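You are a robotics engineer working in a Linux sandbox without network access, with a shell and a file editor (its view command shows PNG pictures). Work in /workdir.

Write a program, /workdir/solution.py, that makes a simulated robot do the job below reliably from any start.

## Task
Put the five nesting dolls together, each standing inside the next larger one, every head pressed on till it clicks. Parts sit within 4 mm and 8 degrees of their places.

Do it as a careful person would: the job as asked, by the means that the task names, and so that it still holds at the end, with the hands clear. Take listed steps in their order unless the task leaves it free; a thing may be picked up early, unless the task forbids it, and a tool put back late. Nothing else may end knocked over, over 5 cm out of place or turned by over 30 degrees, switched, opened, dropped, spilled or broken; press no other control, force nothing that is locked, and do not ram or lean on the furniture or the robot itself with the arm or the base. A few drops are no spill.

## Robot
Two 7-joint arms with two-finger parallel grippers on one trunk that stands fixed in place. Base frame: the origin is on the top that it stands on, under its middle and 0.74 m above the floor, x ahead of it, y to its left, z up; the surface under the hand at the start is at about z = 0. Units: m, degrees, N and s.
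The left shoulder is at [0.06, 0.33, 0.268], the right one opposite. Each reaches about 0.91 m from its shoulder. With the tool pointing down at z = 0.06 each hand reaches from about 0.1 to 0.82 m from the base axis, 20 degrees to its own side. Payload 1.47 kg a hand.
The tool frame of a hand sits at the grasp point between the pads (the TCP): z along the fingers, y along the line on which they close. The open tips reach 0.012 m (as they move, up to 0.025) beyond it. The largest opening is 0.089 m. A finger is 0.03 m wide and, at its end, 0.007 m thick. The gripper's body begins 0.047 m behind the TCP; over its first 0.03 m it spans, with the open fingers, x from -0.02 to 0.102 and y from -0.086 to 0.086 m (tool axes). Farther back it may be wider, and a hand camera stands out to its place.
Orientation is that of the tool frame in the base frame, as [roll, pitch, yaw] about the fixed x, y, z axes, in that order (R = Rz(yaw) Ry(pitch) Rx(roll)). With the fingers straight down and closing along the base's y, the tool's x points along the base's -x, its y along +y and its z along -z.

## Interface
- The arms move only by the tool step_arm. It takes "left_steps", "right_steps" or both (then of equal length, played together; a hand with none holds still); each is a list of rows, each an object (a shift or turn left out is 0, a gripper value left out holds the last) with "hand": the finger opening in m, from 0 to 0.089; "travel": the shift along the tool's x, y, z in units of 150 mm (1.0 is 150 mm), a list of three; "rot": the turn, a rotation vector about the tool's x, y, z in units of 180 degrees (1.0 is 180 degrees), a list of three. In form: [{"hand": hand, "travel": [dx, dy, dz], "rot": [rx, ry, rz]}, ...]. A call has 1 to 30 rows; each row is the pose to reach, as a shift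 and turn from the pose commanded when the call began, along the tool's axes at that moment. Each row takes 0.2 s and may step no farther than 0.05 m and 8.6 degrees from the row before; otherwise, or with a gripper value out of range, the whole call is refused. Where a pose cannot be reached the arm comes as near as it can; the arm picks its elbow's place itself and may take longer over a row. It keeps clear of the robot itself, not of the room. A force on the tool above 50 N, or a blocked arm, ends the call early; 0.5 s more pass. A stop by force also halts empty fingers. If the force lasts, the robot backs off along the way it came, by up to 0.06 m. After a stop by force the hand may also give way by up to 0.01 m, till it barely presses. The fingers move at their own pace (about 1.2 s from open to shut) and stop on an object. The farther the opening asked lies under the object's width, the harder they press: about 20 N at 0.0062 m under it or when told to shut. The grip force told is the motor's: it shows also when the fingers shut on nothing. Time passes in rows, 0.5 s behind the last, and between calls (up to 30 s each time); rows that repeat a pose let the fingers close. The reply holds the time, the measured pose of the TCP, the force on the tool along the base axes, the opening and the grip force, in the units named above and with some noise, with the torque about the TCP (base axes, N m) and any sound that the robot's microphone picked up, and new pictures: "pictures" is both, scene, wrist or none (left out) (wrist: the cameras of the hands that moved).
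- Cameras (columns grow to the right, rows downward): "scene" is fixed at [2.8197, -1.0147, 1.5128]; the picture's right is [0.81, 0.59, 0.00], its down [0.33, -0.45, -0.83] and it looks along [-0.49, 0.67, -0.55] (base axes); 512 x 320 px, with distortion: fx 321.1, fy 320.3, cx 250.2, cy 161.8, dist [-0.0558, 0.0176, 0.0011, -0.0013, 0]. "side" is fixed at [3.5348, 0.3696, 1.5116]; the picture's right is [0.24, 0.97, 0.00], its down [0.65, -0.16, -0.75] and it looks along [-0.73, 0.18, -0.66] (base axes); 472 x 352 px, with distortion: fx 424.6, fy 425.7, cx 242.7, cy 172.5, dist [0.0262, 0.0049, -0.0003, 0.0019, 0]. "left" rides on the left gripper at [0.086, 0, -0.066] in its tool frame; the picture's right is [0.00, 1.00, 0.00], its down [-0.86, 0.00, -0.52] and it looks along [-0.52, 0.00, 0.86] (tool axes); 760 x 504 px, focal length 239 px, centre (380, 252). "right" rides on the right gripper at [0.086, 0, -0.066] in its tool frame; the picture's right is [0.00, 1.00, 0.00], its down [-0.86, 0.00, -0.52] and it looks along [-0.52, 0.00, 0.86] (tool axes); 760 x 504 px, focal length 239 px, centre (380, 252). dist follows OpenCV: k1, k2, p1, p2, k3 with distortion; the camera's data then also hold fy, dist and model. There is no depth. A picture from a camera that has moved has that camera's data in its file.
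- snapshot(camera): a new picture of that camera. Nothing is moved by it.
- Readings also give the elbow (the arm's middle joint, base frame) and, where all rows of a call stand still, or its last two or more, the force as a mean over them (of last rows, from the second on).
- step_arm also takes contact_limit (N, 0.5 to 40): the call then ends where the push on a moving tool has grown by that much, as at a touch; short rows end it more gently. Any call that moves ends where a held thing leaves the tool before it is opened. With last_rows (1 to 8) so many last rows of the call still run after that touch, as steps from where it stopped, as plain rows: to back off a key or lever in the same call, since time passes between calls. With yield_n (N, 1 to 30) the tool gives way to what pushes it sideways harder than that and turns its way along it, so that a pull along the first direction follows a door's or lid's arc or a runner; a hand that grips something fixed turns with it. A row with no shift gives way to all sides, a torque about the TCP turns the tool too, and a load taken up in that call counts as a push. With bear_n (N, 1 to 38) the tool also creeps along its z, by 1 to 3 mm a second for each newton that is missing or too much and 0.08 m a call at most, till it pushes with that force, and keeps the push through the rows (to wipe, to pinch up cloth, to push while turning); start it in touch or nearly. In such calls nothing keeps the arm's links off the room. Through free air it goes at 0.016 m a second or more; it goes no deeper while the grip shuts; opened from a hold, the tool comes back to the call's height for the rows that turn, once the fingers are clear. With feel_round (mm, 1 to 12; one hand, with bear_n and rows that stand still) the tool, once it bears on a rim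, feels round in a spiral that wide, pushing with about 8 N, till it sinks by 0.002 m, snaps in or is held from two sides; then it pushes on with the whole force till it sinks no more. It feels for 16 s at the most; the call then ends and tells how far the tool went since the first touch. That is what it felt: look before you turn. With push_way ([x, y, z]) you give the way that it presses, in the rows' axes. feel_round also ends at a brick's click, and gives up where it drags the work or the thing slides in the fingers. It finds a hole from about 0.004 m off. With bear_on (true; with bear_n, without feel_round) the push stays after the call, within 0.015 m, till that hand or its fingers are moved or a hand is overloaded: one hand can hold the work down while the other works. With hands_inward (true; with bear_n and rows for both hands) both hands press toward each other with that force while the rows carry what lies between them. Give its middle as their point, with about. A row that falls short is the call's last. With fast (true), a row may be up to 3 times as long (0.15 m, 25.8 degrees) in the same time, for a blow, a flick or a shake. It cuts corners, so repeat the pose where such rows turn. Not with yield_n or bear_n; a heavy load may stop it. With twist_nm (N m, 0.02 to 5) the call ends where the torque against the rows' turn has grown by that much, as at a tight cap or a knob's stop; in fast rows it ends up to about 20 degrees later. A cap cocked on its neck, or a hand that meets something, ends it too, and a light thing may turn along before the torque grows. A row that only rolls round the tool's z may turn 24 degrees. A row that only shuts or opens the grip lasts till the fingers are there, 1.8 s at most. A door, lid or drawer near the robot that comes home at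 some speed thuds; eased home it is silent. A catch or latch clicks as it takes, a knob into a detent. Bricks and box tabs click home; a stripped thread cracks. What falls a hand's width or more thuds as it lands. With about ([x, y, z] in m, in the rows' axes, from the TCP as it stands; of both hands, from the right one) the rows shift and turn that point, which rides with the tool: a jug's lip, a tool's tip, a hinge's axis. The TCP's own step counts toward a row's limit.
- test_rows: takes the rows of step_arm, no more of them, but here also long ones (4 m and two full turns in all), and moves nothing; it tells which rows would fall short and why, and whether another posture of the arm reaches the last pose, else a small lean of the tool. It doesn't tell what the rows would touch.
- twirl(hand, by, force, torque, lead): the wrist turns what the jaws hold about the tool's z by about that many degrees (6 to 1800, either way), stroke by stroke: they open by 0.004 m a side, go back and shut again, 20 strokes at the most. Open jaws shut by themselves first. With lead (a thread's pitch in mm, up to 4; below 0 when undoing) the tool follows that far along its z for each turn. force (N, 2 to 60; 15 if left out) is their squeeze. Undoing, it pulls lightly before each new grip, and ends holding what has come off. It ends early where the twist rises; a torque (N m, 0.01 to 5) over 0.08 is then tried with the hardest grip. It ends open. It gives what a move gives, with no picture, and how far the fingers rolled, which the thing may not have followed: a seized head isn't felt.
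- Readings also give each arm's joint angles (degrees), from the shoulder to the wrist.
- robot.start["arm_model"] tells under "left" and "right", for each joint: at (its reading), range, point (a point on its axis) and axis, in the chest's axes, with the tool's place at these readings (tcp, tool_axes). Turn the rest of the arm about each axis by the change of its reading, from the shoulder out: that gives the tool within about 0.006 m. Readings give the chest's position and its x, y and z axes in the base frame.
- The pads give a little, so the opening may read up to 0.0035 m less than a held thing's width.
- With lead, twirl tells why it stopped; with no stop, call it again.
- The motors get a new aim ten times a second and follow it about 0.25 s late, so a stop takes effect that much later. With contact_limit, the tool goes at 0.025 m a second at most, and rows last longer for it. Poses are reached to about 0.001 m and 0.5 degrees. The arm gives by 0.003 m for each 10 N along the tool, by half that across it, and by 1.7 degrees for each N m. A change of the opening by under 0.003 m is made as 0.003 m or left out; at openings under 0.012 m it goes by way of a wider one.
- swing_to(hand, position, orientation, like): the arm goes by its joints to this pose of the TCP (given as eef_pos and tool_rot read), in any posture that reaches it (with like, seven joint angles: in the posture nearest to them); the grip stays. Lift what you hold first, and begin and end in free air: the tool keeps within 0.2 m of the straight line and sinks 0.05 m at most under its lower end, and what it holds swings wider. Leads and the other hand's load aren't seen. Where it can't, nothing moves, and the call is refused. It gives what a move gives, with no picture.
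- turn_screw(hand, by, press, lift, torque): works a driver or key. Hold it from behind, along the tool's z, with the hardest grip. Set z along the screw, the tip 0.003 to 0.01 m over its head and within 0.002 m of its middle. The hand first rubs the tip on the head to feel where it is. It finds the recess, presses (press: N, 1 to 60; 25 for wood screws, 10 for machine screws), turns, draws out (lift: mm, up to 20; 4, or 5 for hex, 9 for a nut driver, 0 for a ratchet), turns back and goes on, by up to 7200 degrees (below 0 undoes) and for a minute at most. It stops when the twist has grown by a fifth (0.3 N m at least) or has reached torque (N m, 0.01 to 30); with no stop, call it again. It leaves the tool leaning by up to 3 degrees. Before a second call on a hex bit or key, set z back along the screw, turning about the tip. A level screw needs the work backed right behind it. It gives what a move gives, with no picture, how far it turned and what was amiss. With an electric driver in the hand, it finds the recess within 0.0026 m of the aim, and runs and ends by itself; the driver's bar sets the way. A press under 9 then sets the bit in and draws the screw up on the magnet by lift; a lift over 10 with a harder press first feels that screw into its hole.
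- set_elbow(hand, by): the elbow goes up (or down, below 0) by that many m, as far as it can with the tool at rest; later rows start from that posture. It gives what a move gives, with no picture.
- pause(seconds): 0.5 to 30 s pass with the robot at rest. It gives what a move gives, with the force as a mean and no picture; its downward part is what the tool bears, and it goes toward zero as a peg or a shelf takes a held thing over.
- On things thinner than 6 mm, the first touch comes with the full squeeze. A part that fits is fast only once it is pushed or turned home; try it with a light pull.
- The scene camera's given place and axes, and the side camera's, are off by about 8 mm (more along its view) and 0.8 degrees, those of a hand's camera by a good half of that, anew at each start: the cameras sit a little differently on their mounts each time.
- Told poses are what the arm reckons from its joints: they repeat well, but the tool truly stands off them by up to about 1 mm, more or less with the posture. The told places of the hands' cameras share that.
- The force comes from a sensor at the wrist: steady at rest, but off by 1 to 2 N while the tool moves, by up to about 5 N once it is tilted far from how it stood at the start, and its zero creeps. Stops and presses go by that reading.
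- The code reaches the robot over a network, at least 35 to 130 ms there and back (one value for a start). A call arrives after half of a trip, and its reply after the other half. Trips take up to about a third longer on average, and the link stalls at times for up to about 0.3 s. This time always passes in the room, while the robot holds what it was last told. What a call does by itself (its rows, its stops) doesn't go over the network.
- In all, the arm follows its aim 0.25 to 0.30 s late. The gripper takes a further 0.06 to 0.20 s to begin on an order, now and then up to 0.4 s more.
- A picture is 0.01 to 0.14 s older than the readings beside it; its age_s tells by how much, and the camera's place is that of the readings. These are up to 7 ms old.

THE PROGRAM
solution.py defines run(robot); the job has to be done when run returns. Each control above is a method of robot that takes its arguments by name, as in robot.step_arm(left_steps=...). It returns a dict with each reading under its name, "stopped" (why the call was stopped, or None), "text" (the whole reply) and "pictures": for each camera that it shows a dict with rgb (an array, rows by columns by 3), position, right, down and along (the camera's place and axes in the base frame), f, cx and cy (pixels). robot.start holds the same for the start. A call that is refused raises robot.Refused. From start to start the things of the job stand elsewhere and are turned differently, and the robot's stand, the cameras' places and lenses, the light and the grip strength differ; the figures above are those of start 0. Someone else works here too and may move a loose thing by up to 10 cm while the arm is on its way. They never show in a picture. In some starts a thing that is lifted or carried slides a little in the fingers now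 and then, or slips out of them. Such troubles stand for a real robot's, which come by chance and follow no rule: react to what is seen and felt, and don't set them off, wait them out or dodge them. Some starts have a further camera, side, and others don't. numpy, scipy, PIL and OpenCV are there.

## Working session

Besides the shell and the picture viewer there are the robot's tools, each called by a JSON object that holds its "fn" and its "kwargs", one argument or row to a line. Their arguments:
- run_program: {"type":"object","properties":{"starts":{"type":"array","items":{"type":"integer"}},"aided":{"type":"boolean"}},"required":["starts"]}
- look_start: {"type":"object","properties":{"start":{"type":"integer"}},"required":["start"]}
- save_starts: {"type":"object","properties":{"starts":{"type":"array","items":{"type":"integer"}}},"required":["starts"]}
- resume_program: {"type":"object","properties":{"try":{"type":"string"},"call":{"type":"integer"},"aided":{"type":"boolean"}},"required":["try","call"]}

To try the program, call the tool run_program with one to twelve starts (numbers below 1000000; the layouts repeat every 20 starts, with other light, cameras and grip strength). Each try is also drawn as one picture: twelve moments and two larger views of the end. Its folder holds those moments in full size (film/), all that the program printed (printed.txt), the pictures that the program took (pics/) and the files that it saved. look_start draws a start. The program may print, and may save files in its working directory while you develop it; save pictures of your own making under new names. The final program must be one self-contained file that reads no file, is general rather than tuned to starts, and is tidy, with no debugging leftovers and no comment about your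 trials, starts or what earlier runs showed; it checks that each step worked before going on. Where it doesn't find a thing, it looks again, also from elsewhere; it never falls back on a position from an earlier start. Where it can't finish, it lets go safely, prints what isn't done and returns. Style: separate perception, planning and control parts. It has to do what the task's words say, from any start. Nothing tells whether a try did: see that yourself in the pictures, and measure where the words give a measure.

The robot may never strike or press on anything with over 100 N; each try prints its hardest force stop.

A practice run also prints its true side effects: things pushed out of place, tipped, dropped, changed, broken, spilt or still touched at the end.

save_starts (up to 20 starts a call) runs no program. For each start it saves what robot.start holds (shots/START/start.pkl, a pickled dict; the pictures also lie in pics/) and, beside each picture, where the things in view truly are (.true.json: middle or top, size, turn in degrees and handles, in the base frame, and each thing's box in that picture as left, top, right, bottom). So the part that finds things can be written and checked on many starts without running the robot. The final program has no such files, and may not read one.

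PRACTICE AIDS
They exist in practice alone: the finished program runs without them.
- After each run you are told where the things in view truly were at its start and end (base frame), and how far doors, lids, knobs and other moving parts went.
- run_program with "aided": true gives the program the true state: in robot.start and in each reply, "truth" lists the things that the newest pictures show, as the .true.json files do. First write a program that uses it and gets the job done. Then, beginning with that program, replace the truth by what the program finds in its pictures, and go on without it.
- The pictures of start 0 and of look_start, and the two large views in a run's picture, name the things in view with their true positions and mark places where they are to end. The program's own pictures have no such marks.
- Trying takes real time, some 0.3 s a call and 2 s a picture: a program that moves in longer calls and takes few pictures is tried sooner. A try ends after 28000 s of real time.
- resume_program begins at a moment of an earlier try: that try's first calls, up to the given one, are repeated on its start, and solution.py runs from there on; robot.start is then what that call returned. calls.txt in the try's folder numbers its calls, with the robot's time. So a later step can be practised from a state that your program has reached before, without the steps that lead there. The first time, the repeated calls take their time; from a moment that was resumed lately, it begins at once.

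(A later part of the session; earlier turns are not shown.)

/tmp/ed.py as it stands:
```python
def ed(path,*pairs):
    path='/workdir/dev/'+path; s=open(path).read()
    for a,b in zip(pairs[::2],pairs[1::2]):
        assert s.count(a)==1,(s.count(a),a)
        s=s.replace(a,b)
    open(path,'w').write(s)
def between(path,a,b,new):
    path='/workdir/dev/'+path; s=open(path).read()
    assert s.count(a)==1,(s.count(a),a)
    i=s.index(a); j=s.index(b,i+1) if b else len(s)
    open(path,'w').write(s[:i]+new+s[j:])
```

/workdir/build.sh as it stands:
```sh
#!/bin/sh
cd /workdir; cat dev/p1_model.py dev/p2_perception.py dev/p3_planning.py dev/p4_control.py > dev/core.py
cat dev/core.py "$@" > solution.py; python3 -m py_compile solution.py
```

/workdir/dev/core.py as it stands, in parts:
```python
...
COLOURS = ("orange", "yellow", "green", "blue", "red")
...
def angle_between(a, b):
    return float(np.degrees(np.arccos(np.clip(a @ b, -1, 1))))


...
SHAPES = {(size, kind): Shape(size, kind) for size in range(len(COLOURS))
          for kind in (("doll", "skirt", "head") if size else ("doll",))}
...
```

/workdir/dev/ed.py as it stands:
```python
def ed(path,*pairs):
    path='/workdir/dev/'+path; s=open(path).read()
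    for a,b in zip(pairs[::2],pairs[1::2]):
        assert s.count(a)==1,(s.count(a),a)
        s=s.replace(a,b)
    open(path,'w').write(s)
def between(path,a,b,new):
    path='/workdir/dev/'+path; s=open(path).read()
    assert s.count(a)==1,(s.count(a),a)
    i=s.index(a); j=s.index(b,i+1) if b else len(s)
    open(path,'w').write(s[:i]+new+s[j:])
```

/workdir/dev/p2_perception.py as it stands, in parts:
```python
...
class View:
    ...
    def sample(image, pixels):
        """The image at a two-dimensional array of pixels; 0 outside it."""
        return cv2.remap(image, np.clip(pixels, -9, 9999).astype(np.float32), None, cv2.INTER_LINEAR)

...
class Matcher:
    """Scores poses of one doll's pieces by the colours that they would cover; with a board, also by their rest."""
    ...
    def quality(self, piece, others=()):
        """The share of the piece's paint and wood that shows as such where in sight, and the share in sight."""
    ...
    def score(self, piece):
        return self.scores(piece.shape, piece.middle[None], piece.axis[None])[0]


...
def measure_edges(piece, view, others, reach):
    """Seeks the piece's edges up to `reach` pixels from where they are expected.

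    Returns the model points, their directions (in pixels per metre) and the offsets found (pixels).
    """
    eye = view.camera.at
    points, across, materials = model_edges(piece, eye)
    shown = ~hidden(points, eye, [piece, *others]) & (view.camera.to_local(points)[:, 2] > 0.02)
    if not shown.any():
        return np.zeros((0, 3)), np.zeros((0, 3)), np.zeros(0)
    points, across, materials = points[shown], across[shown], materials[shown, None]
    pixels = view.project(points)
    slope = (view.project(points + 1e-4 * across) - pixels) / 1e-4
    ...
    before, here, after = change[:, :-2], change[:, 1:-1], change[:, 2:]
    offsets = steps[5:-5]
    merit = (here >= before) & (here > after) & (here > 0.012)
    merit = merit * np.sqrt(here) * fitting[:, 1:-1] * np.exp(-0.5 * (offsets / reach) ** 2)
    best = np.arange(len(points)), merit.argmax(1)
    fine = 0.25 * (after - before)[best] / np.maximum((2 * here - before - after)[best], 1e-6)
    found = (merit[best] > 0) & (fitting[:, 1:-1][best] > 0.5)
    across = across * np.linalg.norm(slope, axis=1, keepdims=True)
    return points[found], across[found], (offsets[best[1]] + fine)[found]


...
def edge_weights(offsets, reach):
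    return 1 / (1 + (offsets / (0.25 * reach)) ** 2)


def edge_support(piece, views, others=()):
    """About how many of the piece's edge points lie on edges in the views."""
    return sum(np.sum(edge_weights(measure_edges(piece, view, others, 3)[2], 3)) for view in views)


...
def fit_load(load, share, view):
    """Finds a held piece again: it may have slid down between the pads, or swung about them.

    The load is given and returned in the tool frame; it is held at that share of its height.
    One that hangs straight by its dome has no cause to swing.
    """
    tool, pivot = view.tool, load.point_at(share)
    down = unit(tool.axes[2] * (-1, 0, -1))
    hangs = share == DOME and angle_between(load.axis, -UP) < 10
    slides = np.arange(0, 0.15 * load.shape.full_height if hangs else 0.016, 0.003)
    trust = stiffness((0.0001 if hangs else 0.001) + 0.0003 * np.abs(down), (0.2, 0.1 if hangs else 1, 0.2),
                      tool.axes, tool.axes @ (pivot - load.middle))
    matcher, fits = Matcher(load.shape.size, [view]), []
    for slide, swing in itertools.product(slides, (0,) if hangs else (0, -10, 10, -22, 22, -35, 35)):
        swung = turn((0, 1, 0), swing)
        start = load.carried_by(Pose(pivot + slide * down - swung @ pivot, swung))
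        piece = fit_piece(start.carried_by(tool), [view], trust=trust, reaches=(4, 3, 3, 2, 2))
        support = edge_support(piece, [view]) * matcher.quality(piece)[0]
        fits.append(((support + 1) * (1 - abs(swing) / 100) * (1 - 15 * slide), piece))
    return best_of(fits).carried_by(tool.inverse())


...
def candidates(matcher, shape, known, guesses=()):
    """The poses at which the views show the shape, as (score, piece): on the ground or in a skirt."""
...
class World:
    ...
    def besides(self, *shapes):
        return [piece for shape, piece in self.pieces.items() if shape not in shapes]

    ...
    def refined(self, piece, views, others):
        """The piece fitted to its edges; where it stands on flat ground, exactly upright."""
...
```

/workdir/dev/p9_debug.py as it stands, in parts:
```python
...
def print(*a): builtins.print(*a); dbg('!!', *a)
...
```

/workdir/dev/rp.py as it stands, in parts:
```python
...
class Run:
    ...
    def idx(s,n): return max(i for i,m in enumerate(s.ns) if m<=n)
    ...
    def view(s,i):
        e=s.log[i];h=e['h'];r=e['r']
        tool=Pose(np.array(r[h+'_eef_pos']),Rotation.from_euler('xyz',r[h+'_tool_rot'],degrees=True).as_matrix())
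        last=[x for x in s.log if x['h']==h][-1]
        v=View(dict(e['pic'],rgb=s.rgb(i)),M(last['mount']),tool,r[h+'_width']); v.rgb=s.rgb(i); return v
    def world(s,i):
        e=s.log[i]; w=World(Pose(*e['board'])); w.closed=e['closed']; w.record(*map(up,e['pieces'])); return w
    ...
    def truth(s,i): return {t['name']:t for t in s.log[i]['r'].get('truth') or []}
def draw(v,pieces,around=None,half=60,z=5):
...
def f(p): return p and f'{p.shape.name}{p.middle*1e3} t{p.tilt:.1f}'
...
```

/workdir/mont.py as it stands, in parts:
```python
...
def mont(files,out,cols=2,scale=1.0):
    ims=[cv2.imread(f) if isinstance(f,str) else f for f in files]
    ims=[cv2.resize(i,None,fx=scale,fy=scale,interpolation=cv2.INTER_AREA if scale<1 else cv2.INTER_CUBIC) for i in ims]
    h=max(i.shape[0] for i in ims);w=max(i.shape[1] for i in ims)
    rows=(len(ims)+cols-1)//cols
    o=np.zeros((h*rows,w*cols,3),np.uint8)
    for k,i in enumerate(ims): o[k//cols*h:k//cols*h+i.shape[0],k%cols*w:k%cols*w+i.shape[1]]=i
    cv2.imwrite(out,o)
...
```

```bash
cd /workdir && ./lg 015_start63 | grep -A12 "green head slipped" | cut -c1-160;  ./lg 015_start69 | grep -A12 "blue head slipped" | cut -c1-160; ./lg 015_start61 80 420 | grep -v "find_all -> missing \[\]\|use r\|survey\|recover\|inspect" | cut -c1-150 | head -70
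```

```text
!! Looking again: the green head slipped out of the fingers.
#262 recover
#267 survey
#276 find_all -> missing []#0 board <[321.9 -44.5 7. ] h135 l0>
 green head[94.2 140.6 46.6] t6.0 (err[1.2 0.6 -3.4] T0)
#276 use right
#276 inspect green head
#282 find_one -> None
#282 survey
#291 find_all -> missing []#0 board <[322. -44.7 7. ] h135 l0>
 green head[94.3 139.9 45.6] t1.3 (err[1.3 -0.1 -4.4] T0)
#297 find_one -> None
#297 survey
!! Looking again: the blue head slipped out of the fingers.
#295 recover
#300 survey
#309 find_all -> missing []#0 board <[378.1 30. 7. ] h45 l0>
 blue skirt[191.5 -67.7 28.5] t0.0 (err[-2.5 -0.7 -0.5] T0)
 blue head[192.5 -66.3 72.3] t10.6 (err[-2.5 0.7 -2.7] T0)
 green doll[191.5 -67.7 44.8] t0.0 (err[-3.5 0.3 -0.7] T0)
#309 use left
#309 inspect blue head
#315 find_one -> None
#315 survey
#324 find_all -> missing []#0 board <[378.8 30. 7. ] h45 l0>
 blue head[192.5 -66.5 72.1] t11.1 (err[-2.5 0.5 -2.9] T0)
#85 press_on yellow skirt
INJECT drop [0.4423, -0.1623, 0.0901]
!! Looking again: the yellow head slipped out of the fingers.
 yellow skirt[444.9 -167.3 17.6] t0.0 (err[38.9 -11.3 -2.4] T0)
 yellow head[445.5 -164.3 31.8] t13.6 (err[1.5 2.7 10.8] T0)
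 orange doll[444.9 -167.3 24. ] t0.0 (err[39.9 -12.3 -2. ] T0)
#111 find_one -> yellow head[407.1 -154.9 15.3] t179.3 (err[-36.9 12.1 -5.7] T0)
 displaced [orange doll]#1
#111 find_one -> None
 yellow skirt[445.2 -167.3 17.5] t0.0 (err[39.2 -11.3 -2.5] T0)
 yellow head[446.8 -167.4 30.8] t12.7 (err[2.8 -0.4 9.8] T0)
 orange doll[445.2 -167.3 23.9] t0.0 (err[40.2 -12.3 -2.1] T0)
#126 find_one -> yellow head[405.3 -158.1 15.2] t171.9 (err[-38.7 8.9 -5.8] T0)
 displaced [orange doll]#1
#126 find_one -> None
 yellow skirt[444.9 -167.6 17.1] t0.0 (err[38.9 -11.6 -2.9] T0)
 yellow head[445.7 -167.3 28.5] t8.1 (err[1.7 -0.3 7.5] T0)
 orange doll[444.9 -167.6 23.5] t0.0 (err[39.9 -12.6 -2.5] T0)
#141 find_one -> yellow head[408.1 -157.6 17.6] t166.5 (err[-35.9 9.4 -3.4] T0)
 displaced [orange doll]#1
#141 find_one -> orange doll[484. -42.2 74.4] t111.8 (err[79. 112.8 48.4] T0)
!! Looking again: the yellow head doesn't stay where it was seen.
 yellow skirt[444.7 -167.6 17.1] t0.0 (err[38.7 -11.6 -2.9] T0)
 yellow head[445.7 -164.7 31.1] t14.6 (err[1.7 2.3 10.1] T0)
 orange doll[444.7 -167.6 23.5] t0.0 (err[39.7 -12.6 -2.5] T0)
#160 find_one -> yellow head[406.7 -157.6 15.6] t166.8 (err[-37.3 9.4 -5.4] T0)
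 displaced [orange doll]#1
#160 find_one -> None
#169 find_all -> missing [yellow skirt]#1 board <[392.4 -116.2 7. ] h135 l0>
 orange doll[402.6 -161.1 25.7] t15.1 (err[-2.4 -6.1 -0.3] T0)
 yellow skirt[404.4 -156.8 19.2] t40.2 (err[-1.6 -0.8 -0.8] T0)
 orange doll[402.4 -159.4 26.2] t30.8 (err[-2.6 -4.4 0.2] T0)
#187 find_one -> yellow head[443.1 -168. 21.6] t0.0 (err[-0.9 -1. 0.6] T0)
#188 pick yellow head[443.1 -168. 21.6] t0.0 (err[-0.9 -1. 0.6] T0) grip(p0 foot[0. 0. 37.7]) <[443.1 -168. 45.4] h-15 l0>
#195 press_on yellow skirt
INJECT drop [0.409, -0.153, 0.0892]
!! Looking again: the yellow head slipped out of the fingers.
 yellow head[408.3 -148.8 38.8] t16.4 (err[-2.7 -6.8 0.8] T47)
 orange doll[405.7 -155.1 26.2] t0.0 (err[-0.3 -1.1 -0.8] T9)
#221 find_one -> None
 yellow head[410.5 -146.2 41. ] t26.0 (err[-0.5 -4.2 3. ] T47)
 orange doll[405.7 -154.2 25.5] t0.0 (err[-0.3 -0.2 -1.5] T9)
#236 find_one -> None
 yellow head[407.4 -152.5 35.2] t6.7 (err[-3.6 -10.5 -2.8] T47)
 orange doll[405.2 -155.8 25.5] t0.0 (err[-0.8 -1.8 -1.5] T9)
#251 find_one -> yellow head[465.7 -48.1 73.2] t92.0 (err[54.7 93.9 35.2] T47)
 displaced [orange doll]#1
#251 find_one -> None
 yellow head[407.6 -152.4 35.2] t7.7 (err[-3.4 -10.4 -2.8] T47)
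 orange doll[404.9 -156.8 25.5] t0.0 (err[-1.1 -2.8 -1.5] T9)
!! Looking again: the yellow head doesn't stay where it was seen.
 yellow head[410.5 -146.8 41.2] t23.7 (err[-0.5 -4.8 3.2] T47)
 orange doll[405.7 -155.2 26.1] t0.0 (err[-0.3 -1.2 -0.9] T9)
#279 find_one -> yellow head[411.2 -142.2 39.7] t45.7 (err[0.2 -0.2 1.7] T47)
#279 relocate yellow head
#281 pick yellow head[411.2 -142.2 39.7] t45.7 (err[0.2 -0.2 1.7] T47) grip(p15 foot[4.5 0. 35.7]) <[417.1 -131.4 58.3] h-99 l31>
#288 put_down []#20
!! Looking again: the yellow head doesn't sit in the fingers as it should.
#293 put_down []#20
#297 check_load -> grip(p25 foot[7.8 0.3 34.9]) yellow head[386.7 -74.9 32.7] t9.8 (err[0.7 0.1 0.7] T2)
#299 t464.2 [0.3913, -0.069, 0.0444] F [-0.4, -0.7, 0.5] w 0.0204 28.1 stopped in row 5 (right hand): the force on the tool changed by as much as was 
#299 release
 yellow skirt[383.4 -76.3 13.9] t0.0 (err[-22.6 79.7 -6.1] T0)
 orange doll[404.8 -158.1 29.3] t8.9 (err[-0.2 -2.1 3.3] T0)
#321 find_one -> yellow skirt[404.9 -158. 15.6] t38.3 (err[-1.1 -2. -4.4] T0)
#327 find_one -> yellow skirt[405.4 -156.5 20. ] t0.0 (err[-0.6 -0.5 -0. ] T0)
#327 find_one -> orange doll[404.6 -156.9 27. ] t2.8 (err[-0.4 -0.9 1. ] T0)
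#335 find_one -> yellow head[382.8 -77.3 21. ] t0.0 (err[-1.2 -1.3 -0. ] T0)
#336 pick yellow head[382.8 -77.3 21. ] t0.0 (err[-1.2 -1.3 -0. ] T0) grip(p0 foot[0. 0. 37.7]) <[382.8 -77.3 44.8] h45 l0>
#343 press_on yellow skirt
```

```bash
cd /workdir && cat > /tmp/e.py <<'EOF'
from ed import *
ed('p2_perception.py','''    Returns the model points, their directions (in pixels per metre) and the offsets found (pixels).
''','''    Returns the model points in sight, their directions (in pixels per metre) and the offsets found
    (in pixels; huge where there is no edge).
''','''    return points[found], across[found], (offsets[best[1]] + fine)[found]
''','''    in_sight = view.sample(view.open, pixels[None])[0] > 0.99
    return points[in_sight], across[in_sight], np.where(found, offsets[best[1]] + fine, 1e6)[in_sight]
''','''    """About how many of the piece's edge points lie on edges in the views."""
    return sum(np.sum(edge_weights(measure_edges(piece, view, others, 3)[2], 3)) for view in views)
''','''    """About the share of the piece's edges that the views show where they should be."""
    offsets = np.concatenate([measure_edges(piece, view, others, 3)[2] for view in views])
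    return np.sum(edge_weights(offsets, 3)) / (len(offsets) + 10)
''','fits.append(((support + 1) *','fits.append(((support + 0.01) *')
EOF
./py /tmp/e.py; ./build.sh dev/p9_debug.py; cat > /tmp/a.py <<'EOF'
from rp import *
ims=[]
for run,n,size in (('015_start61',96,1),('015_start61',206,1),('015_start61',306,1),('015_start63',267,2),('015_start69',300,3)):
    R=Run(run); i=R.idx(n)+1; vs=[R.view(i+k) for k in range(3)]; w=R.world(i); sk=w.pieces[SHAPES[size,'skirt']]
    known=[p for p in w.besides() if p.shape.size>size]; m=Matcher(size,vs,known,w.board)
    print(run,R.ns[i],[(R.truth(i)[COLOURS[size]+' doll '+k]['centre'],R.truth(i)[COLOURS[size]+' doll '+k]['tilt']) for k in ('skirt','head')])
    def d(p): q=w.refined(p,vs,known); return f'{f(p)} s{m.score(p):.0f} q{m.quality(p,known)[0]:.2f} e{edge_support(p,vs,known):.2f} -> {q.middle*1e3} t{q.tilt:.0f} s{m.score(q):.0f} e{edge_support(q,vs,known):.2f}'
    print('  before',d(sk))
    for kind in ('skirt','head','doll'):
        c=sorted(candidates(m,SHAPES[size,kind],known),key=lambda c:-c[0]); seen=[]
        for s,p in c:
            if len(seen)<3 and all(np.linalg.norm(p.middle-q.middle)>.01 or angle_between(p.axis,q.axis)>50 for q in seen): seen.append(p); print('   ',d(p))
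    ims+=[draw(v,[],sk.middle,45,3) for v in vs]
mont(ims,'v/a.png',6)
EOF
./py /tmp/a.py | sed 's/  */ /g'
```

```text
015_start61 99 [([0.406, -0.156, 0.02], 0), ([0.444, -0.167, 0.021], 0)]
 before yellow skirt[ 405.4 -156.3 20.1] t0.0 s186 q0.62 e0.41 -> [ 404.9 -156.9 20.2] t0 s172 e0.44
 yellow skirt[ 443.4 -168.3 18.8] t84.3 s463 q0.80 e0.23 -> [ 443.2 -168.4 16.3] t86 s441 e0.27
 yellow skirt[ 404.4 -157.4 16.6] t42.6 s171 q0.36 e0.27 -> [ 404.6 -157. 18.6] t41 s164 e0.30
 yellow head[ 442. -170.2 21.6] t0.6 s783 q0.81 e0.44 -> [ 442.8 -168.5 21.6] t0 s753 e0.65
 yellow head[ 445.5 -165.5 17.8] t98.8 s755 q0.81 e0.38 -> [ 445.4 -166.1 14.6] t104 s671 e0.42
 yellow head[ 405.5 -156.9 15.3] t164.2 s170 q0.57 e0.27 -> [ 405. -156.7 13.3] t171 s169 e0.31
 yellow doll[ 444.5 -166.2 29. ] t1.1 s625 q0.61 e0.29 -> [ 444.9 -166.1 24.6] t11 s551 e0.45
 yellow doll[ 446.5 -166.1 19.3] t102.1 s597 q0.68 e0.19 -> [ 448.5 -164.1 20.1] t112 s540 e0.32
 yellow doll[ 443.4 -170.6 19.8] t79.5 s501 q0.58 e0.20 -> [ 442.3 -173.1 17. ] t82 s455 e0.27
015_start61 209 [([0.406, -0.156, 0.02], 0), ([0.411, -0.142, 0.038], 47)]
 before yellow skirt[ 404.4 -156.8 19.2] t40.2 s-535 q0.32 e0.14 -> [ 405.8 -156. 18.9] t32 s-557 e0.15
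 yellow skirt[ 409.3 -150.4 21.1] t77.4 s549 q0.77 e0.23 -> [ 406.7 -153. 19.8] t64 s470 e0.28
 yellow head[ 405.4 -152.7 19.4] t93.1 s709 q0.77 e0.35 -> [ 406.5 -151.4 22.4] t96 s697 e0.40
 yellow head[ 408.2 -155.4 19.2] t93.3 s660 q0.75 e0.26 -> [ 408.5 -155.6 19.7] t86 s644 e0.30
 yellow head[ 403.4 -159.2 22.3] t1.4 s594 q0.65 e0.27 -> [ 404.2 -156.8 27.9] t4 s569 e0.37
 yellow doll[ 407.9 -151.9 31.1] t5.2 s741 q0.66 e0.29 -> [ 406.3 -155. 31. ] t0 s663 e0.38
 yellow doll[ 403.8 -152.4 20.4] t91.3 s672 q0.60 e0.27 -> [ 402.1 -150.8 19.5] t94 s619 e0.39
 yellow doll[ 405.4 -154.9 21.2] t88.3 s655 q0.60 e0.25 -> [ 404.8 -154.3 21.2] t89 s646 e0.28
015_start61 309 [([0.406, -0.156, 0.02], 0), ([0.384, -0.076, 0.021], 0)]
 before yellow skirt[ 405.7 -155.2 19.7] t0.0 s178 q0.63 e0.31 -> [ 404.8 -156.8 20.4] t0 s183 e0.44
 yellow skirt[384.3 -76.7 18.9] t94.0 s528 q0.77 e0.29 -> [382.7 -76.7 15.6] t95 s466 e0.37
 yellow skirt[384.6 -77.1 19.5] t86.9 s480 q0.73 e0.20 -> [384.8 -76.8 16.5] t100 s394 e0.28
 yellow skirt[ 405.2 -157.2 18.8] t1.0 s203 q0.64 e0.35 -> [ 404.8 -156.8 20.4] t0 s183 e0.44
 yellow head[380.9 -78.2 20.9] t0.5 s809 q0.79 e0.39 -> [382.9 -77.2 21.6] t0 s785 e0.62
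 yellow head[384.6 -73.8 18.1] t98.5 s772 q0.79 e0.31 -> [383.6 -73.9 15.3] t107 s710 e0.37
 yellow head[ 406.2 -156.5 15.5] t166.7 s175 q0.59 e0.28 -> [ 405.8 -156.3 14.2] t172 s164 e0.30
 yellow doll[384.6 -76.3 25.3] t0.8 s611 q0.63 e0.34 -> [384.5 -76.8 19.2] t7 s589 e0.49
 yellow doll[385.3 -73.6 19.3] t106.1 s594 q0.65 e0.19 -> [387. -70.4 21.4] t114 s506 e0.26
015_start63 270 [([0.093, 0.14, 0.017], 0), ([0.093, 0.14, 0.05], 0)]
 before green skirt[ 93.5 139.8 17.1] t0.0 s-465 q0.40 e0.27 -> [ 92.9 139.9 17.1] t0 s-443 e0.28
 green skirt[ 93.6 146.8 20.3] t90.7 s571 q0.78 e0.08 -> [ 92.3 147.2 17.6] t81 s451 e0.16
 green skirt[ 82.1 136.6 22.9] t106.6 s564 q0.79 e0.09 -> [ 82.9 135.5 25.3] t108 s528 e0.15
 green head[ 95.2 141.9 17.3] t97.0 s1041 q0.90 e0.29 -> [ 99.4 140.9 19.6] t97 s991 e0.37
 green head[ 82.8 142.6 22.2] t2.0 s994 q0.91 e0.18 -> [ 88. 141.8 26.2] t1 s875 e0.22
 green doll[ 93.5 140.4 35.6] t3.3 s1302 q0.89 e0.52 -> [ 92.7 140.4 34.6] t0 s1306 e0.64
 green doll[ 86.9 141.1 20. ] t91.9 s1085 q0.81 e0.24 -> [ 83.8 142.2 19. ] t100 s1039 e0.29
015_start69 303 [([0.194, -0.067, 0.029], 0), ([0.195, -0.067, 0.075], 0)]
 before blue skirt[193.9 -67.3 30. ] t0.0 s-928 q0.41 e0.21 -> [192.5 -67.9 29.1] t0 s-849 e0.22
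 blue skirt[183. -51.9 32.3] t92.9 s854 q0.71 e0.12 -> [184.5 -52.8 34.4] t87 s670 e0.15
 blue skirt[184.2 -69.4 32.7] t93.1 s698 q0.64 e0.08 -> [184.9 -69.2 29.6] t94 s659 e0.14
 blue skirt[173.1 -65.9 36.1] t108.2 s641 q0.64 e0.06 -> [178.9 -69.9 41.7] t119 s601 e0.09
 blue head[192.3 -65.3 28.1] t111.4 s1035 q0.64 e0.23 -> [194.1 -66. 28.6] t111 s974 e0.28
 blue head[184.1 -63.3 36.7] t7.1 s985 q0.64 e0.19 -> [188.8 -62.6 42.3] t10 s900 e0.24
 blue head[183. -60.4 28. ] t113.8 s977 q0.63 e0.16 -> [187.3 -62.8 31.2] t124 s777 e0.24
 blue doll[190.8 -67.2 53.1] t0.2 s1909 q0.73 e0.40 -> [192.6 -68. 54.6] t0 s1881 e0.47
 blue doll[179. -59.8 32.1] t90.2 s978 q0.60 e0.16 -> [177.1 -57.4 29.6] t95 s863 e0.23
 blue doll[178.5 -63.3 52.2] t162.7 s886 q0.65 e0.14 -> [179.3 -62.3 50.6] t157 s841 e0.20
```

View /workdir/v/a.png

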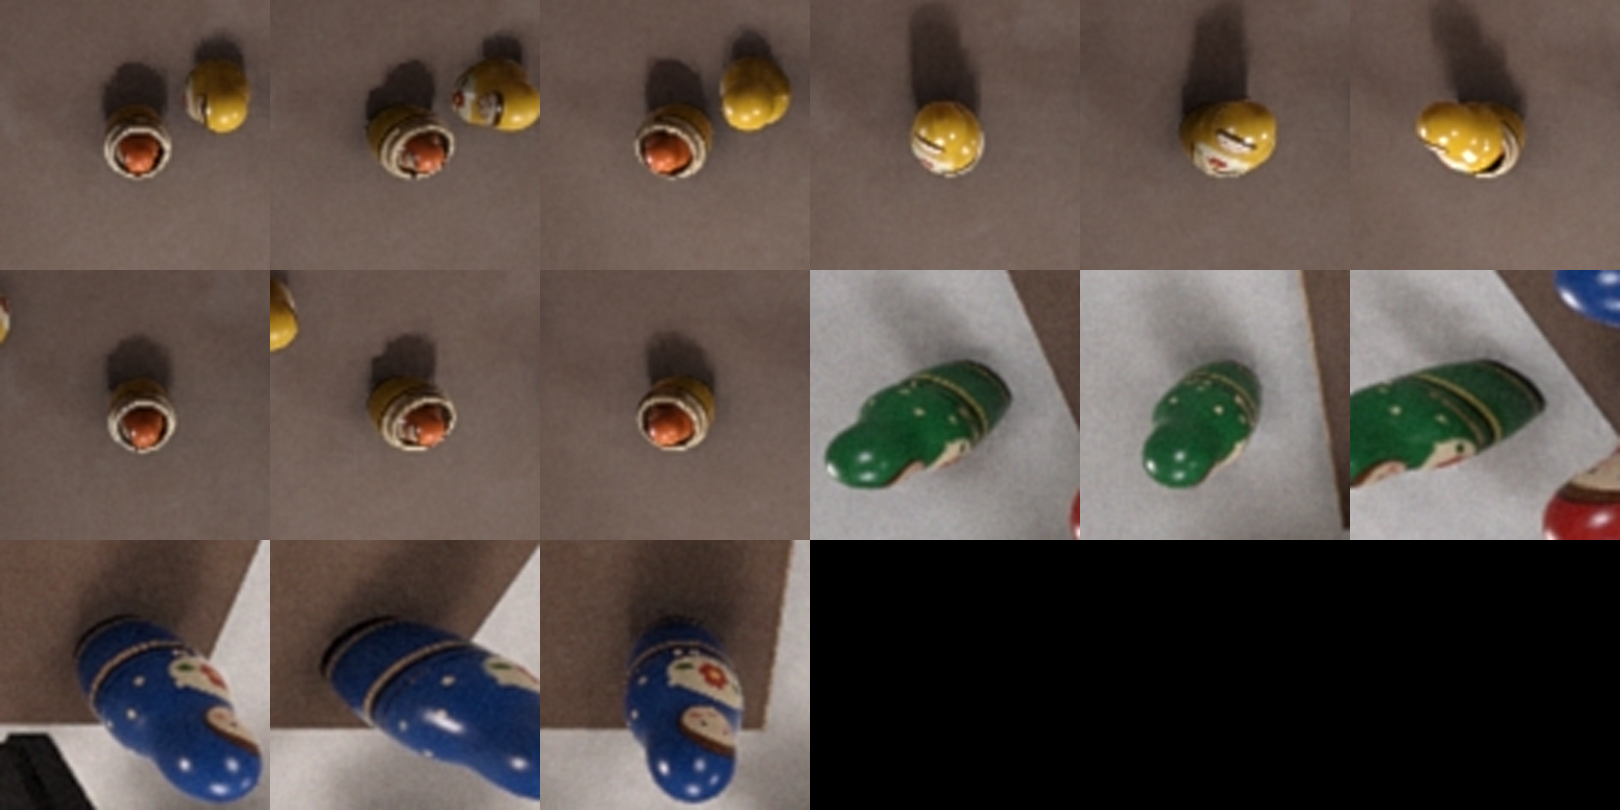

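```bash
cd /workdir && wc -l dev/p*.py && cat dev/p1_model.py && cat build.sh py lg dev/ed.py
```

```text
    20 dev/p10_inject.py
   339 dev/p1_model.py
   649 dev/p2_perception.py
   353 dev/p3_planning.py
   618 dev/p4_control.py
    69 dev/p9_debug.py
  2048 total
"""Puts five nesting dolls together, from the smallest outward.

Models:      the shapes of the dolls, of the hand and of the arms.
Perception:  finds the pieces in the hand cameras' pictures and calibrates those cameras.
Planning:    chooses grasps, places to set down and low, clear ways.
Control:     moves the arms, checks every step and decides anew from what it sees.
"""
import contextlib
import copy
import functools
import itertools
from dataclasses import dataclass, replace

import cv2
import numpy as np
from scipy import ndimage, optimize
from scipy.spatial.transform import Rotation, Slerp

# ======================================================================================
# Models
# ======================================================================================

UP = np.array([0.0, 0.0, 1.0])

# The dolls, smallest first: colour, largest radius and height when closed.
COLOURS = ("orange", "yellow", "green", "blue", "red")
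RADII = (0.0091, 0.0143, 0.0195, 0.02475, 0.030)
HEIGHTS = (0.030, 0.048, 0.069, 0.0935, 0.123)
# Their common outline: (share of the height, share of the largest radius).
OUTLINE = np.array([
    (0.0, 0.76), (0.035, 0.80), (0.1, 0.885), (0.2, 0.96), (0.3, 0.99), (0.38, 1.0), (0.45, 0.993),
    (0.51, 0.968), (0.56, 0.905), (0.62, 0.785), (0.68, 0.712), (0.74, 0.695), (0.81, 0.687),
    (0.88, 0.606), (0.94, 0.45), (0.98, 0.255), (1.0, 0.0)])
FOOT_BAND, BELLY, SEAM, NECK, DOME = 0.035, 0.37, 0.42, 0.685, 0.78  # shares of the height
STRIPES = ((FOOT_BAND, 0.11), (0.31, 0.38))
LIP_HEIGHT, LEDGE, CHAMFER, WALL, FLOOR = 0.0051, 0.0015, 0.0013, 0.0033, 0.004
BOARD_SIZE, BOARD_TOP = np.array([0.5, 0.22]), 0.007
PAINT, WOOD, HOLE, DARK, STRIPED = range(5)


class Setback(Exception):
    """A step didn't work out; the table has to be looked at anew."""


class Unreachable(Setback):
    """This arm has no way to do it."""


def unit(v):
    return v / np.maximum(np.linalg.norm(v, axis=-1, keepdims=True), 1e-12)


def turn(axis, degrees):
    return Rotation.from_rotvec(np.asarray(axis, float) * np.radians(degrees)).as_matrix()


def angle_between(a, b):
    return float(np.degrees(np.arccos(np.clip(a @ b, -1, 1))))


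def turn_onto(a, b):
    """The smallest rotation that takes the direction a to b."""
    return turn(unit(np.cross(a, b)), angle_between(a, b))


def level(degrees):
    """The level direction with that bearing."""
    return np.array([np.cos(np.radians(degrees)), np.sin(np.radians(degrees)), 0.0])


def bearing(v):
    return float(np.degrees(np.arctan2(v[1], v[0])))


def wrap(degrees):
    return (degrees + 180) % 360 - 180


def frames_along(axes):
    """Rotation matrices whose third columns are the given axes."""
    helper = np.where(np.abs(axes[..., 2:]) < 0.8, UP, level(0))
    x = unit(np.cross(helper, axes))
    return np.stack([x, np.cross(axes, x), axes], -1)


def revolve(rz, count):
    """Turns (radius, height) pairs round the z axis: an array of pairs by count by 3."""
    phi = np.arange(count) * 2 * np.pi / count
    r, z = rz[:, :1], rz[:, 1:]
    return np.stack([r * np.cos(phi), r * np.sin(phi), z + 0 * phi], -1)


class Shape:
    """A skirt, a head or a closed doll: a solid of revolution, with z upward from its foot."""

    def __init__(self, size, kind):
        self.size, self.kind = size, kind
        self.name = f"{COLOURS[size]} {kind}"
        self.radius, self.full_height = RADII[size], HEIGHTS[size]
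        self.first_share = SEAM if kind == "head" else 0.0
        self.bands, self.rings = self._make_bands()
        self.outline = np.vstack([points for _, points in self.bands])
        self.height = self.outline[:, 1].max()
        self.bound = np.hypot(self.radius, self.height / 2)
        self.wall = np.vstack([p for _, p in self.bands if p[-1, 1] > p[0, 1]])
        self.mesh = self._make_mesh()
        self.patches = self._make_patches()
        self.lying_tilt = min(range(70, 121, 2), key=self.rest_height)

    def z_at(self, share):
        return (share - self.first_share) * self.full_height

    def radius_at(self, z):
        return np.interp(z, self.wall[:, 1], self.wall[:, 0])

    def rest_height(self, tilt):
        """Height of the middle over the lowest point, with the axis that far from upright."""
        (r, z), tilt = self.outline.T, np.radians(tilt)[..., None]
        return np.max(r * np.sin(tilt) + (self.height / 2 - z) * np.cos(tilt), -1)

    def _side(self, low, high):
        shares = [low, *(s for s in OUTLINE[:, 0] if low < s < high), high]
        return np.array([(self.radius * np.interp(s, *OUTLINE.T), self.z_at(s)) for s in shares])

    def _make_bands(self):
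        """The smooth bands (material, outline) and the sharp rings (material, rz, normal, outward)."""
        seam = self._side(SEAM, 1.0)[0]
        r, z = seam
        foot = self._side(0.0, FOOT_BAND)
        base = [(DARK, [(0, 0), foot[0]]), (DARK, foot)]
        if self.kind == "head":
            mouth = (r - LEDGE, 0)
            bands = [(HOLE, [(0, 0), mouth]), (WOOD, [mouth, seam]), (PAINT, self._side(SEAM, 1.0))]
            rings = [(HOLE, mouth, [(0, -1)], (1, 0)), (PAINT, seam, [(0, -1), (1, 0)], (0, -1))]
        elif self.kind == "skirt":
            top = z + LIP_HEIGHT
            lip = [seam, (r - LEDGE, z), (r - LEDGE, top - 1.5 * CHAMFER), (r - LEDGE - CHAMFER, top),
                   (r - WALL, top)]
            bands = [*base, (PAINT, self._side(FOOT_BAND, SEAM)),
                     *((WOOD, pair) for pair in zip(lip, lip[1:])), (HOLE, [lip[-1], (0, top)])]
            rings = [(HOLE, lip[-1], [(0, 1)], (1, 0)), (PAINT, seam, [(0, 1), (1, 0)], (0, 1))]
        else:
            bands, rings = [*base, (PAINT, self._side(FOOT_BAND, 1.0))], []
        if self.kind != "head":
            hem = self._side(STRIPES[0][1] if self.size > 1 else FOOT_BAND, 1.0)[0]  # where the paint begins
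            rings.append((PAINT, hem, [(0.95, -0.3)], (0, -1)))
        return [(material, np.array(points, float)) for material, points in bands], rings

    def _sample_bands(self, spacing):
        """For each band: its material, evenly spaced outline points and their normals."""
        for material, points in self.bands:
            run = np.r_[0, np.cumsum(np.linalg.norm(np.diff(points, axis=0), axis=1))]
            at = np.linspace(0, run[-1], int(np.ceil(run[-1] / spacing)) + 1)
            rz = np.stack([np.interp(at, run, column) for column in points.T], 1)
            yield material, rz, unit(np.gradient(rz, axis=0))[:, ::-1] * (1, -1)

    def _make_mesh(self):
        """A grid of surface points with normals and materials, to find the contour on."""
        bands = list(self._sample_bands(self.radius / 8))
        return (revolve(np.vstack([rz for _, rz, _ in bands]), 48),
                revolve(np.vstack([normals for _, _, normals in bands]), 48),
                np.concatenate([np.full(len(rz), material) for material, rz, _ in bands]))

    def _make_patches(self):
        """Small surface patches (place from the middle, normal times area, material)."""
        places, areas, materials = [], [], []
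        spacing = self.radius / 4
        for material, rz, _ in self._sample_bands(spacing):
            for a, b in zip(rz, rz[1:]):
                middle = (a + b) / 2 - (0, self.height / 2)
                girth = 2 * np.pi * middle[0]
                count = int(np.ceil(girth / spacing))
                places.append(revolve(middle[None], count)[0])
                areas.append(revolve((b - a)[None, ::-1] * (1, -1) * girth / count, count)[0])
                striped = any(self.z_at(low) < (a + b)[1] / 2 < self.z_at(high) for low, high in STRIPES)
                materials += [STRIPED if striped else material] * count
        return np.vstack(places), np.vstack(areas), np.array(materials)


SHAPES = {(size, kind): Shape(size, kind) for size in range(len(COLOURS))
          for kind in (("doll", "skirt", "head") if size else ("doll",))}


@dataclass(frozen=True, eq=False)
class Pose:
    """A rigid frame: its origin and the matrix whose columns are its axes."""
    at: np.ndarray
    axes: np.ndarray

    def to_world(self, points):
        return points @ self.axes.T + self.at

    def to_local(self, points):
        return (points - self.at) @ self.axes

    def then(self, local):
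        return Pose(self.to_world(local.at), self.axes @ local.axes)

    def inverse(self):
        return Pose(-self.at @ self.axes, self.axes.T)

    def shifted(self, by):
        return Pose(self.at + by, self.axes)


@dataclass(frozen=True, eq=False)
class Piece:
    """A shape somewhere: its middle and the direction from its foot to its top."""
    shape: Shape
    middle: np.ndarray
    axis: np.ndarray

    @property
    def foot(self):
        return self.middle - self.axis * self.shape.height / 2

    @property
    def tilt(self):
        return angle_between(self.axis, UP)

    @property
    def lowest(self):
        return self.middle[2] - self.shape.rest_height(self.tilt)

    @property
    def highest(self):
        return self.middle[2] + self.shape.rest_height(180 - self.tilt)

    def point_at(self, share):
        return self.foot + self.axis * self.shape.z_at(share)

    def carried_by(self, pose):
        return Piece(self.shape, pose.to_world(self.middle), pose.axes @ self.axis)

    def gap_to(self, points):
        """About how far the points are outside the piece, taken as solid."""
        offsets = points - self.foot
        z = offsets @ self.axis
        r = np.sqrt(np.maximum(np.sum(offsets ** 2, -1) - z ** 2, 0))
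        aside, beyond = r - self.shape.radius_at(z), np.maximum(-z, z - self.shape.height)
        return np.where((aside > 0) & (beyond > 0), np.hypot(aside, beyond), np.maximum(aside, beyond))

    def surface(self):
        return Pose(self.middle, frames_along(self.axis)).to_world(self.shape.patches[0])


def standing(shape, foot, axis=UP):
    return Piece(shape, foot + axis * shape.height / 2, axis)


def seated(shape, skirt):
    """Where a head, or the next smaller doll, belongs on or in the skirt."""
    height = skirt.shape.z_at(SEAM) if shape.kind == "head" else FLOOR
    return standing(shape, skirt.foot + skirt.axis * height, skirt.axis)


def board_depth(board, points):
    """How far the points lie inside the board's edge, seen from above; negative outside."""
    return np.min(BOARD_SIZE / 2 - np.abs(board.to_local(points)[..., :2]), -1)


def unrest(board, shape, middles, axes):
    """From 0 for poses in which a piece rests on the board or the table, to 1 for others."""
    tilts = np.degrees(np.arccos(np.clip(axes[:, 2], -1, 1)))
    depths, lowest = board_depth(board, middles), middles[:, 2] - shape.rest_height(tilts)
    at_edge = (depths > -shape.bound - 0.003) & (depths < 0.005)
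    floating = np.where(at_edge, np.abs(lowest - BOARD_TOP / 2) - BOARD_TOP / 2,
                        np.abs(lowest - BOARD_TOP * (depths > 0)))
    leaning = np.minimum(90 - np.abs(tilts - 90), np.abs(tilts - 95) - 18) - 30 * at_edge
    return np.minimum(1, np.maximum(floating - 0.0015, 0) / 0.008 + np.maximum(leaning, 0) / 30)


MAX_OPENING, PAD_HALF_WIDTH = 0.089, 0.015


def tip_reach(opening):
    """How far the fingertips stand beyond the TCP: they swing on links 55 mm long."""
    return np.sqrt(0.055 ** 2 - (opening / 2 - 0.009) ** 2) - 0.030


def finger_boxes(opening):
    """The fingers and their links as boxes (x, y and z ranges) in the tool frame."""
    tip, inner = tip_reach(opening), opening / 2
    steps = ((0.0, 0.014, 0.007), (0.014, 0.042, 0.014), (0.042, 0.052, 0.022), (0.052, 0.062, 0.033),
             (0.062, 0.088, 0.046))
    return [((-PAD_HALF_WIDTH, PAD_HALF_WIDTH), sorted((side * inner, side * (inner + thickness))),
             (tip - far, tip - near)) for near, far, thickness in steps for side in (-1, 1)]


PALM_BOX = ((-0.028, 0.028), (-0.052, 0.052), (-0.075, -0.047))
REAR_BOXES = [((-0.039, 0.039), (-0.050, 0.050), (-0.170, -0.075)),   # housing
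              ((-0.062, -0.039), (-0.018, 0.018), (-0.125, -0.083)),  # plug
              ((0.039, 0.072), (-0.015, 0.015), (-0.130, -0.092)),    # camera bracket
              ((0.072, 0.108), (-0.022, 0.022), (-0.104, -0.066))]    # camera


def box_points(box, spacing):
    """Points over the faces of a box, at most that far apart."""
    ticks = [np.linspace(low, high, int(np.ceil((high - low) / spacing)) + 1) for low, high in box]
    grid = np.stack(np.meshgrid(*ticks, indexing="ij"), -1)
    outer = np.ones(grid.shape[:3], bool)
    outer[1:-1, 1:-1, 1:-1] = False
    return grid[outer]


@functools.lru_cache(maxsize=None)
def _hand_points(millimetres):
    return np.vstack([box_points(box, 0.008) for box in finger_boxes(millimetres / 1000)]
                     + [box_points(box, 0.015) for box in [PALM_BOX, *REAR_BOXES]])


def hand_points(opening):
    """Points over the whole hand, in the tool frame."""
    return _hand_points(round(opening * 1000))


WRIST_BACK = 0.247  # from the TCP back to the wrist's middle
WRIST_POINTS = revolve(np.array([(0.045, -0.19), (0.085, -0.205), (0.12, -0.22), (0.12, -0.25), (0.12, -0.28)]),
                       36).reshape(-1, 3)


def tool_down(heading):
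    """Tool axes with the fingers straight down and the camera toward that bearing."""
    return turn(UP, heading) @ np.diag([1.0, -1.0, -1.0])


def lean_of(pose):
    """The rotation vector (degrees) that leans a tool from straight down to this pose."""
    return unit(np.cross(-UP, pose.axes[:, 2])) * angle_between(-UP, pose.axes[:, 2])


def heading_of(pose):
    return bearing(turn(lean_of(pose), -1) @ pose.axes[:, 0])


def wrist_of(pose):
    return pose.at - WRIST_BACK * pose.axes[:, 2]


#!/bin/sh
cd /workdir; cat dev/p1_model.py dev/p2_perception.py dev/p3_planning.py dev/p4_control.py > dev/core.py
cat dev/core.py "$@" > solution.py; python3 -m py_compile solution.py
#!/bin/sh
PYTHONPATH=/workdir/dev:$PYTHONPATH exec python3 "$@"
#!/usr/bin/env python3
# compact log: lg run [from [to]]
import sys,re
a=int(sys.argv[2]) if len(sys.argv)>2 else 0; b=int(sys.argv[3]) if len(sys.argv)>3 else 1e9; n=0
for l in open(f'/workdir/runs/{sys.argv[1]}/log.txt'):
    m=re.match(r'#(\d+)',l)
    if m: n=int(m[1])
    if not a<=n<=b: continue
    if l.startswith('        '):
        m=re.search(r't([\d.]+) \(err\[(.*)\] T(\d+)',l)
        if m and max(abs(float(x)) for x in m[2].split())<2.5 and abs(float(m[1])-int(m[3]))<5: continue
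        if n<15: continue
    print(re.sub(r'\[ ','[',re.sub(r' +',' ',l.rstrip()))[:230])
def ed(path,*pairs):
    path='/workdir/dev/'+path; s=open(path).read()
    for a,b in zip(pairs[::2],pairs[1::2]):
        assert s.count(a)==1,(s.count(a),a)
        s=s.replace(a,b)
    open(path,'w').write(s)
def between(path,a,b,new):
    path='/workdir/dev/'+path; s=open(path).read()
    assert s.count(a)==1,(s.count(a),a)
    i=s.index(a); j=s.index(b,i+1) if b else len(s)
    open(path,'w').write(s[:i]+new+s[j:])
```

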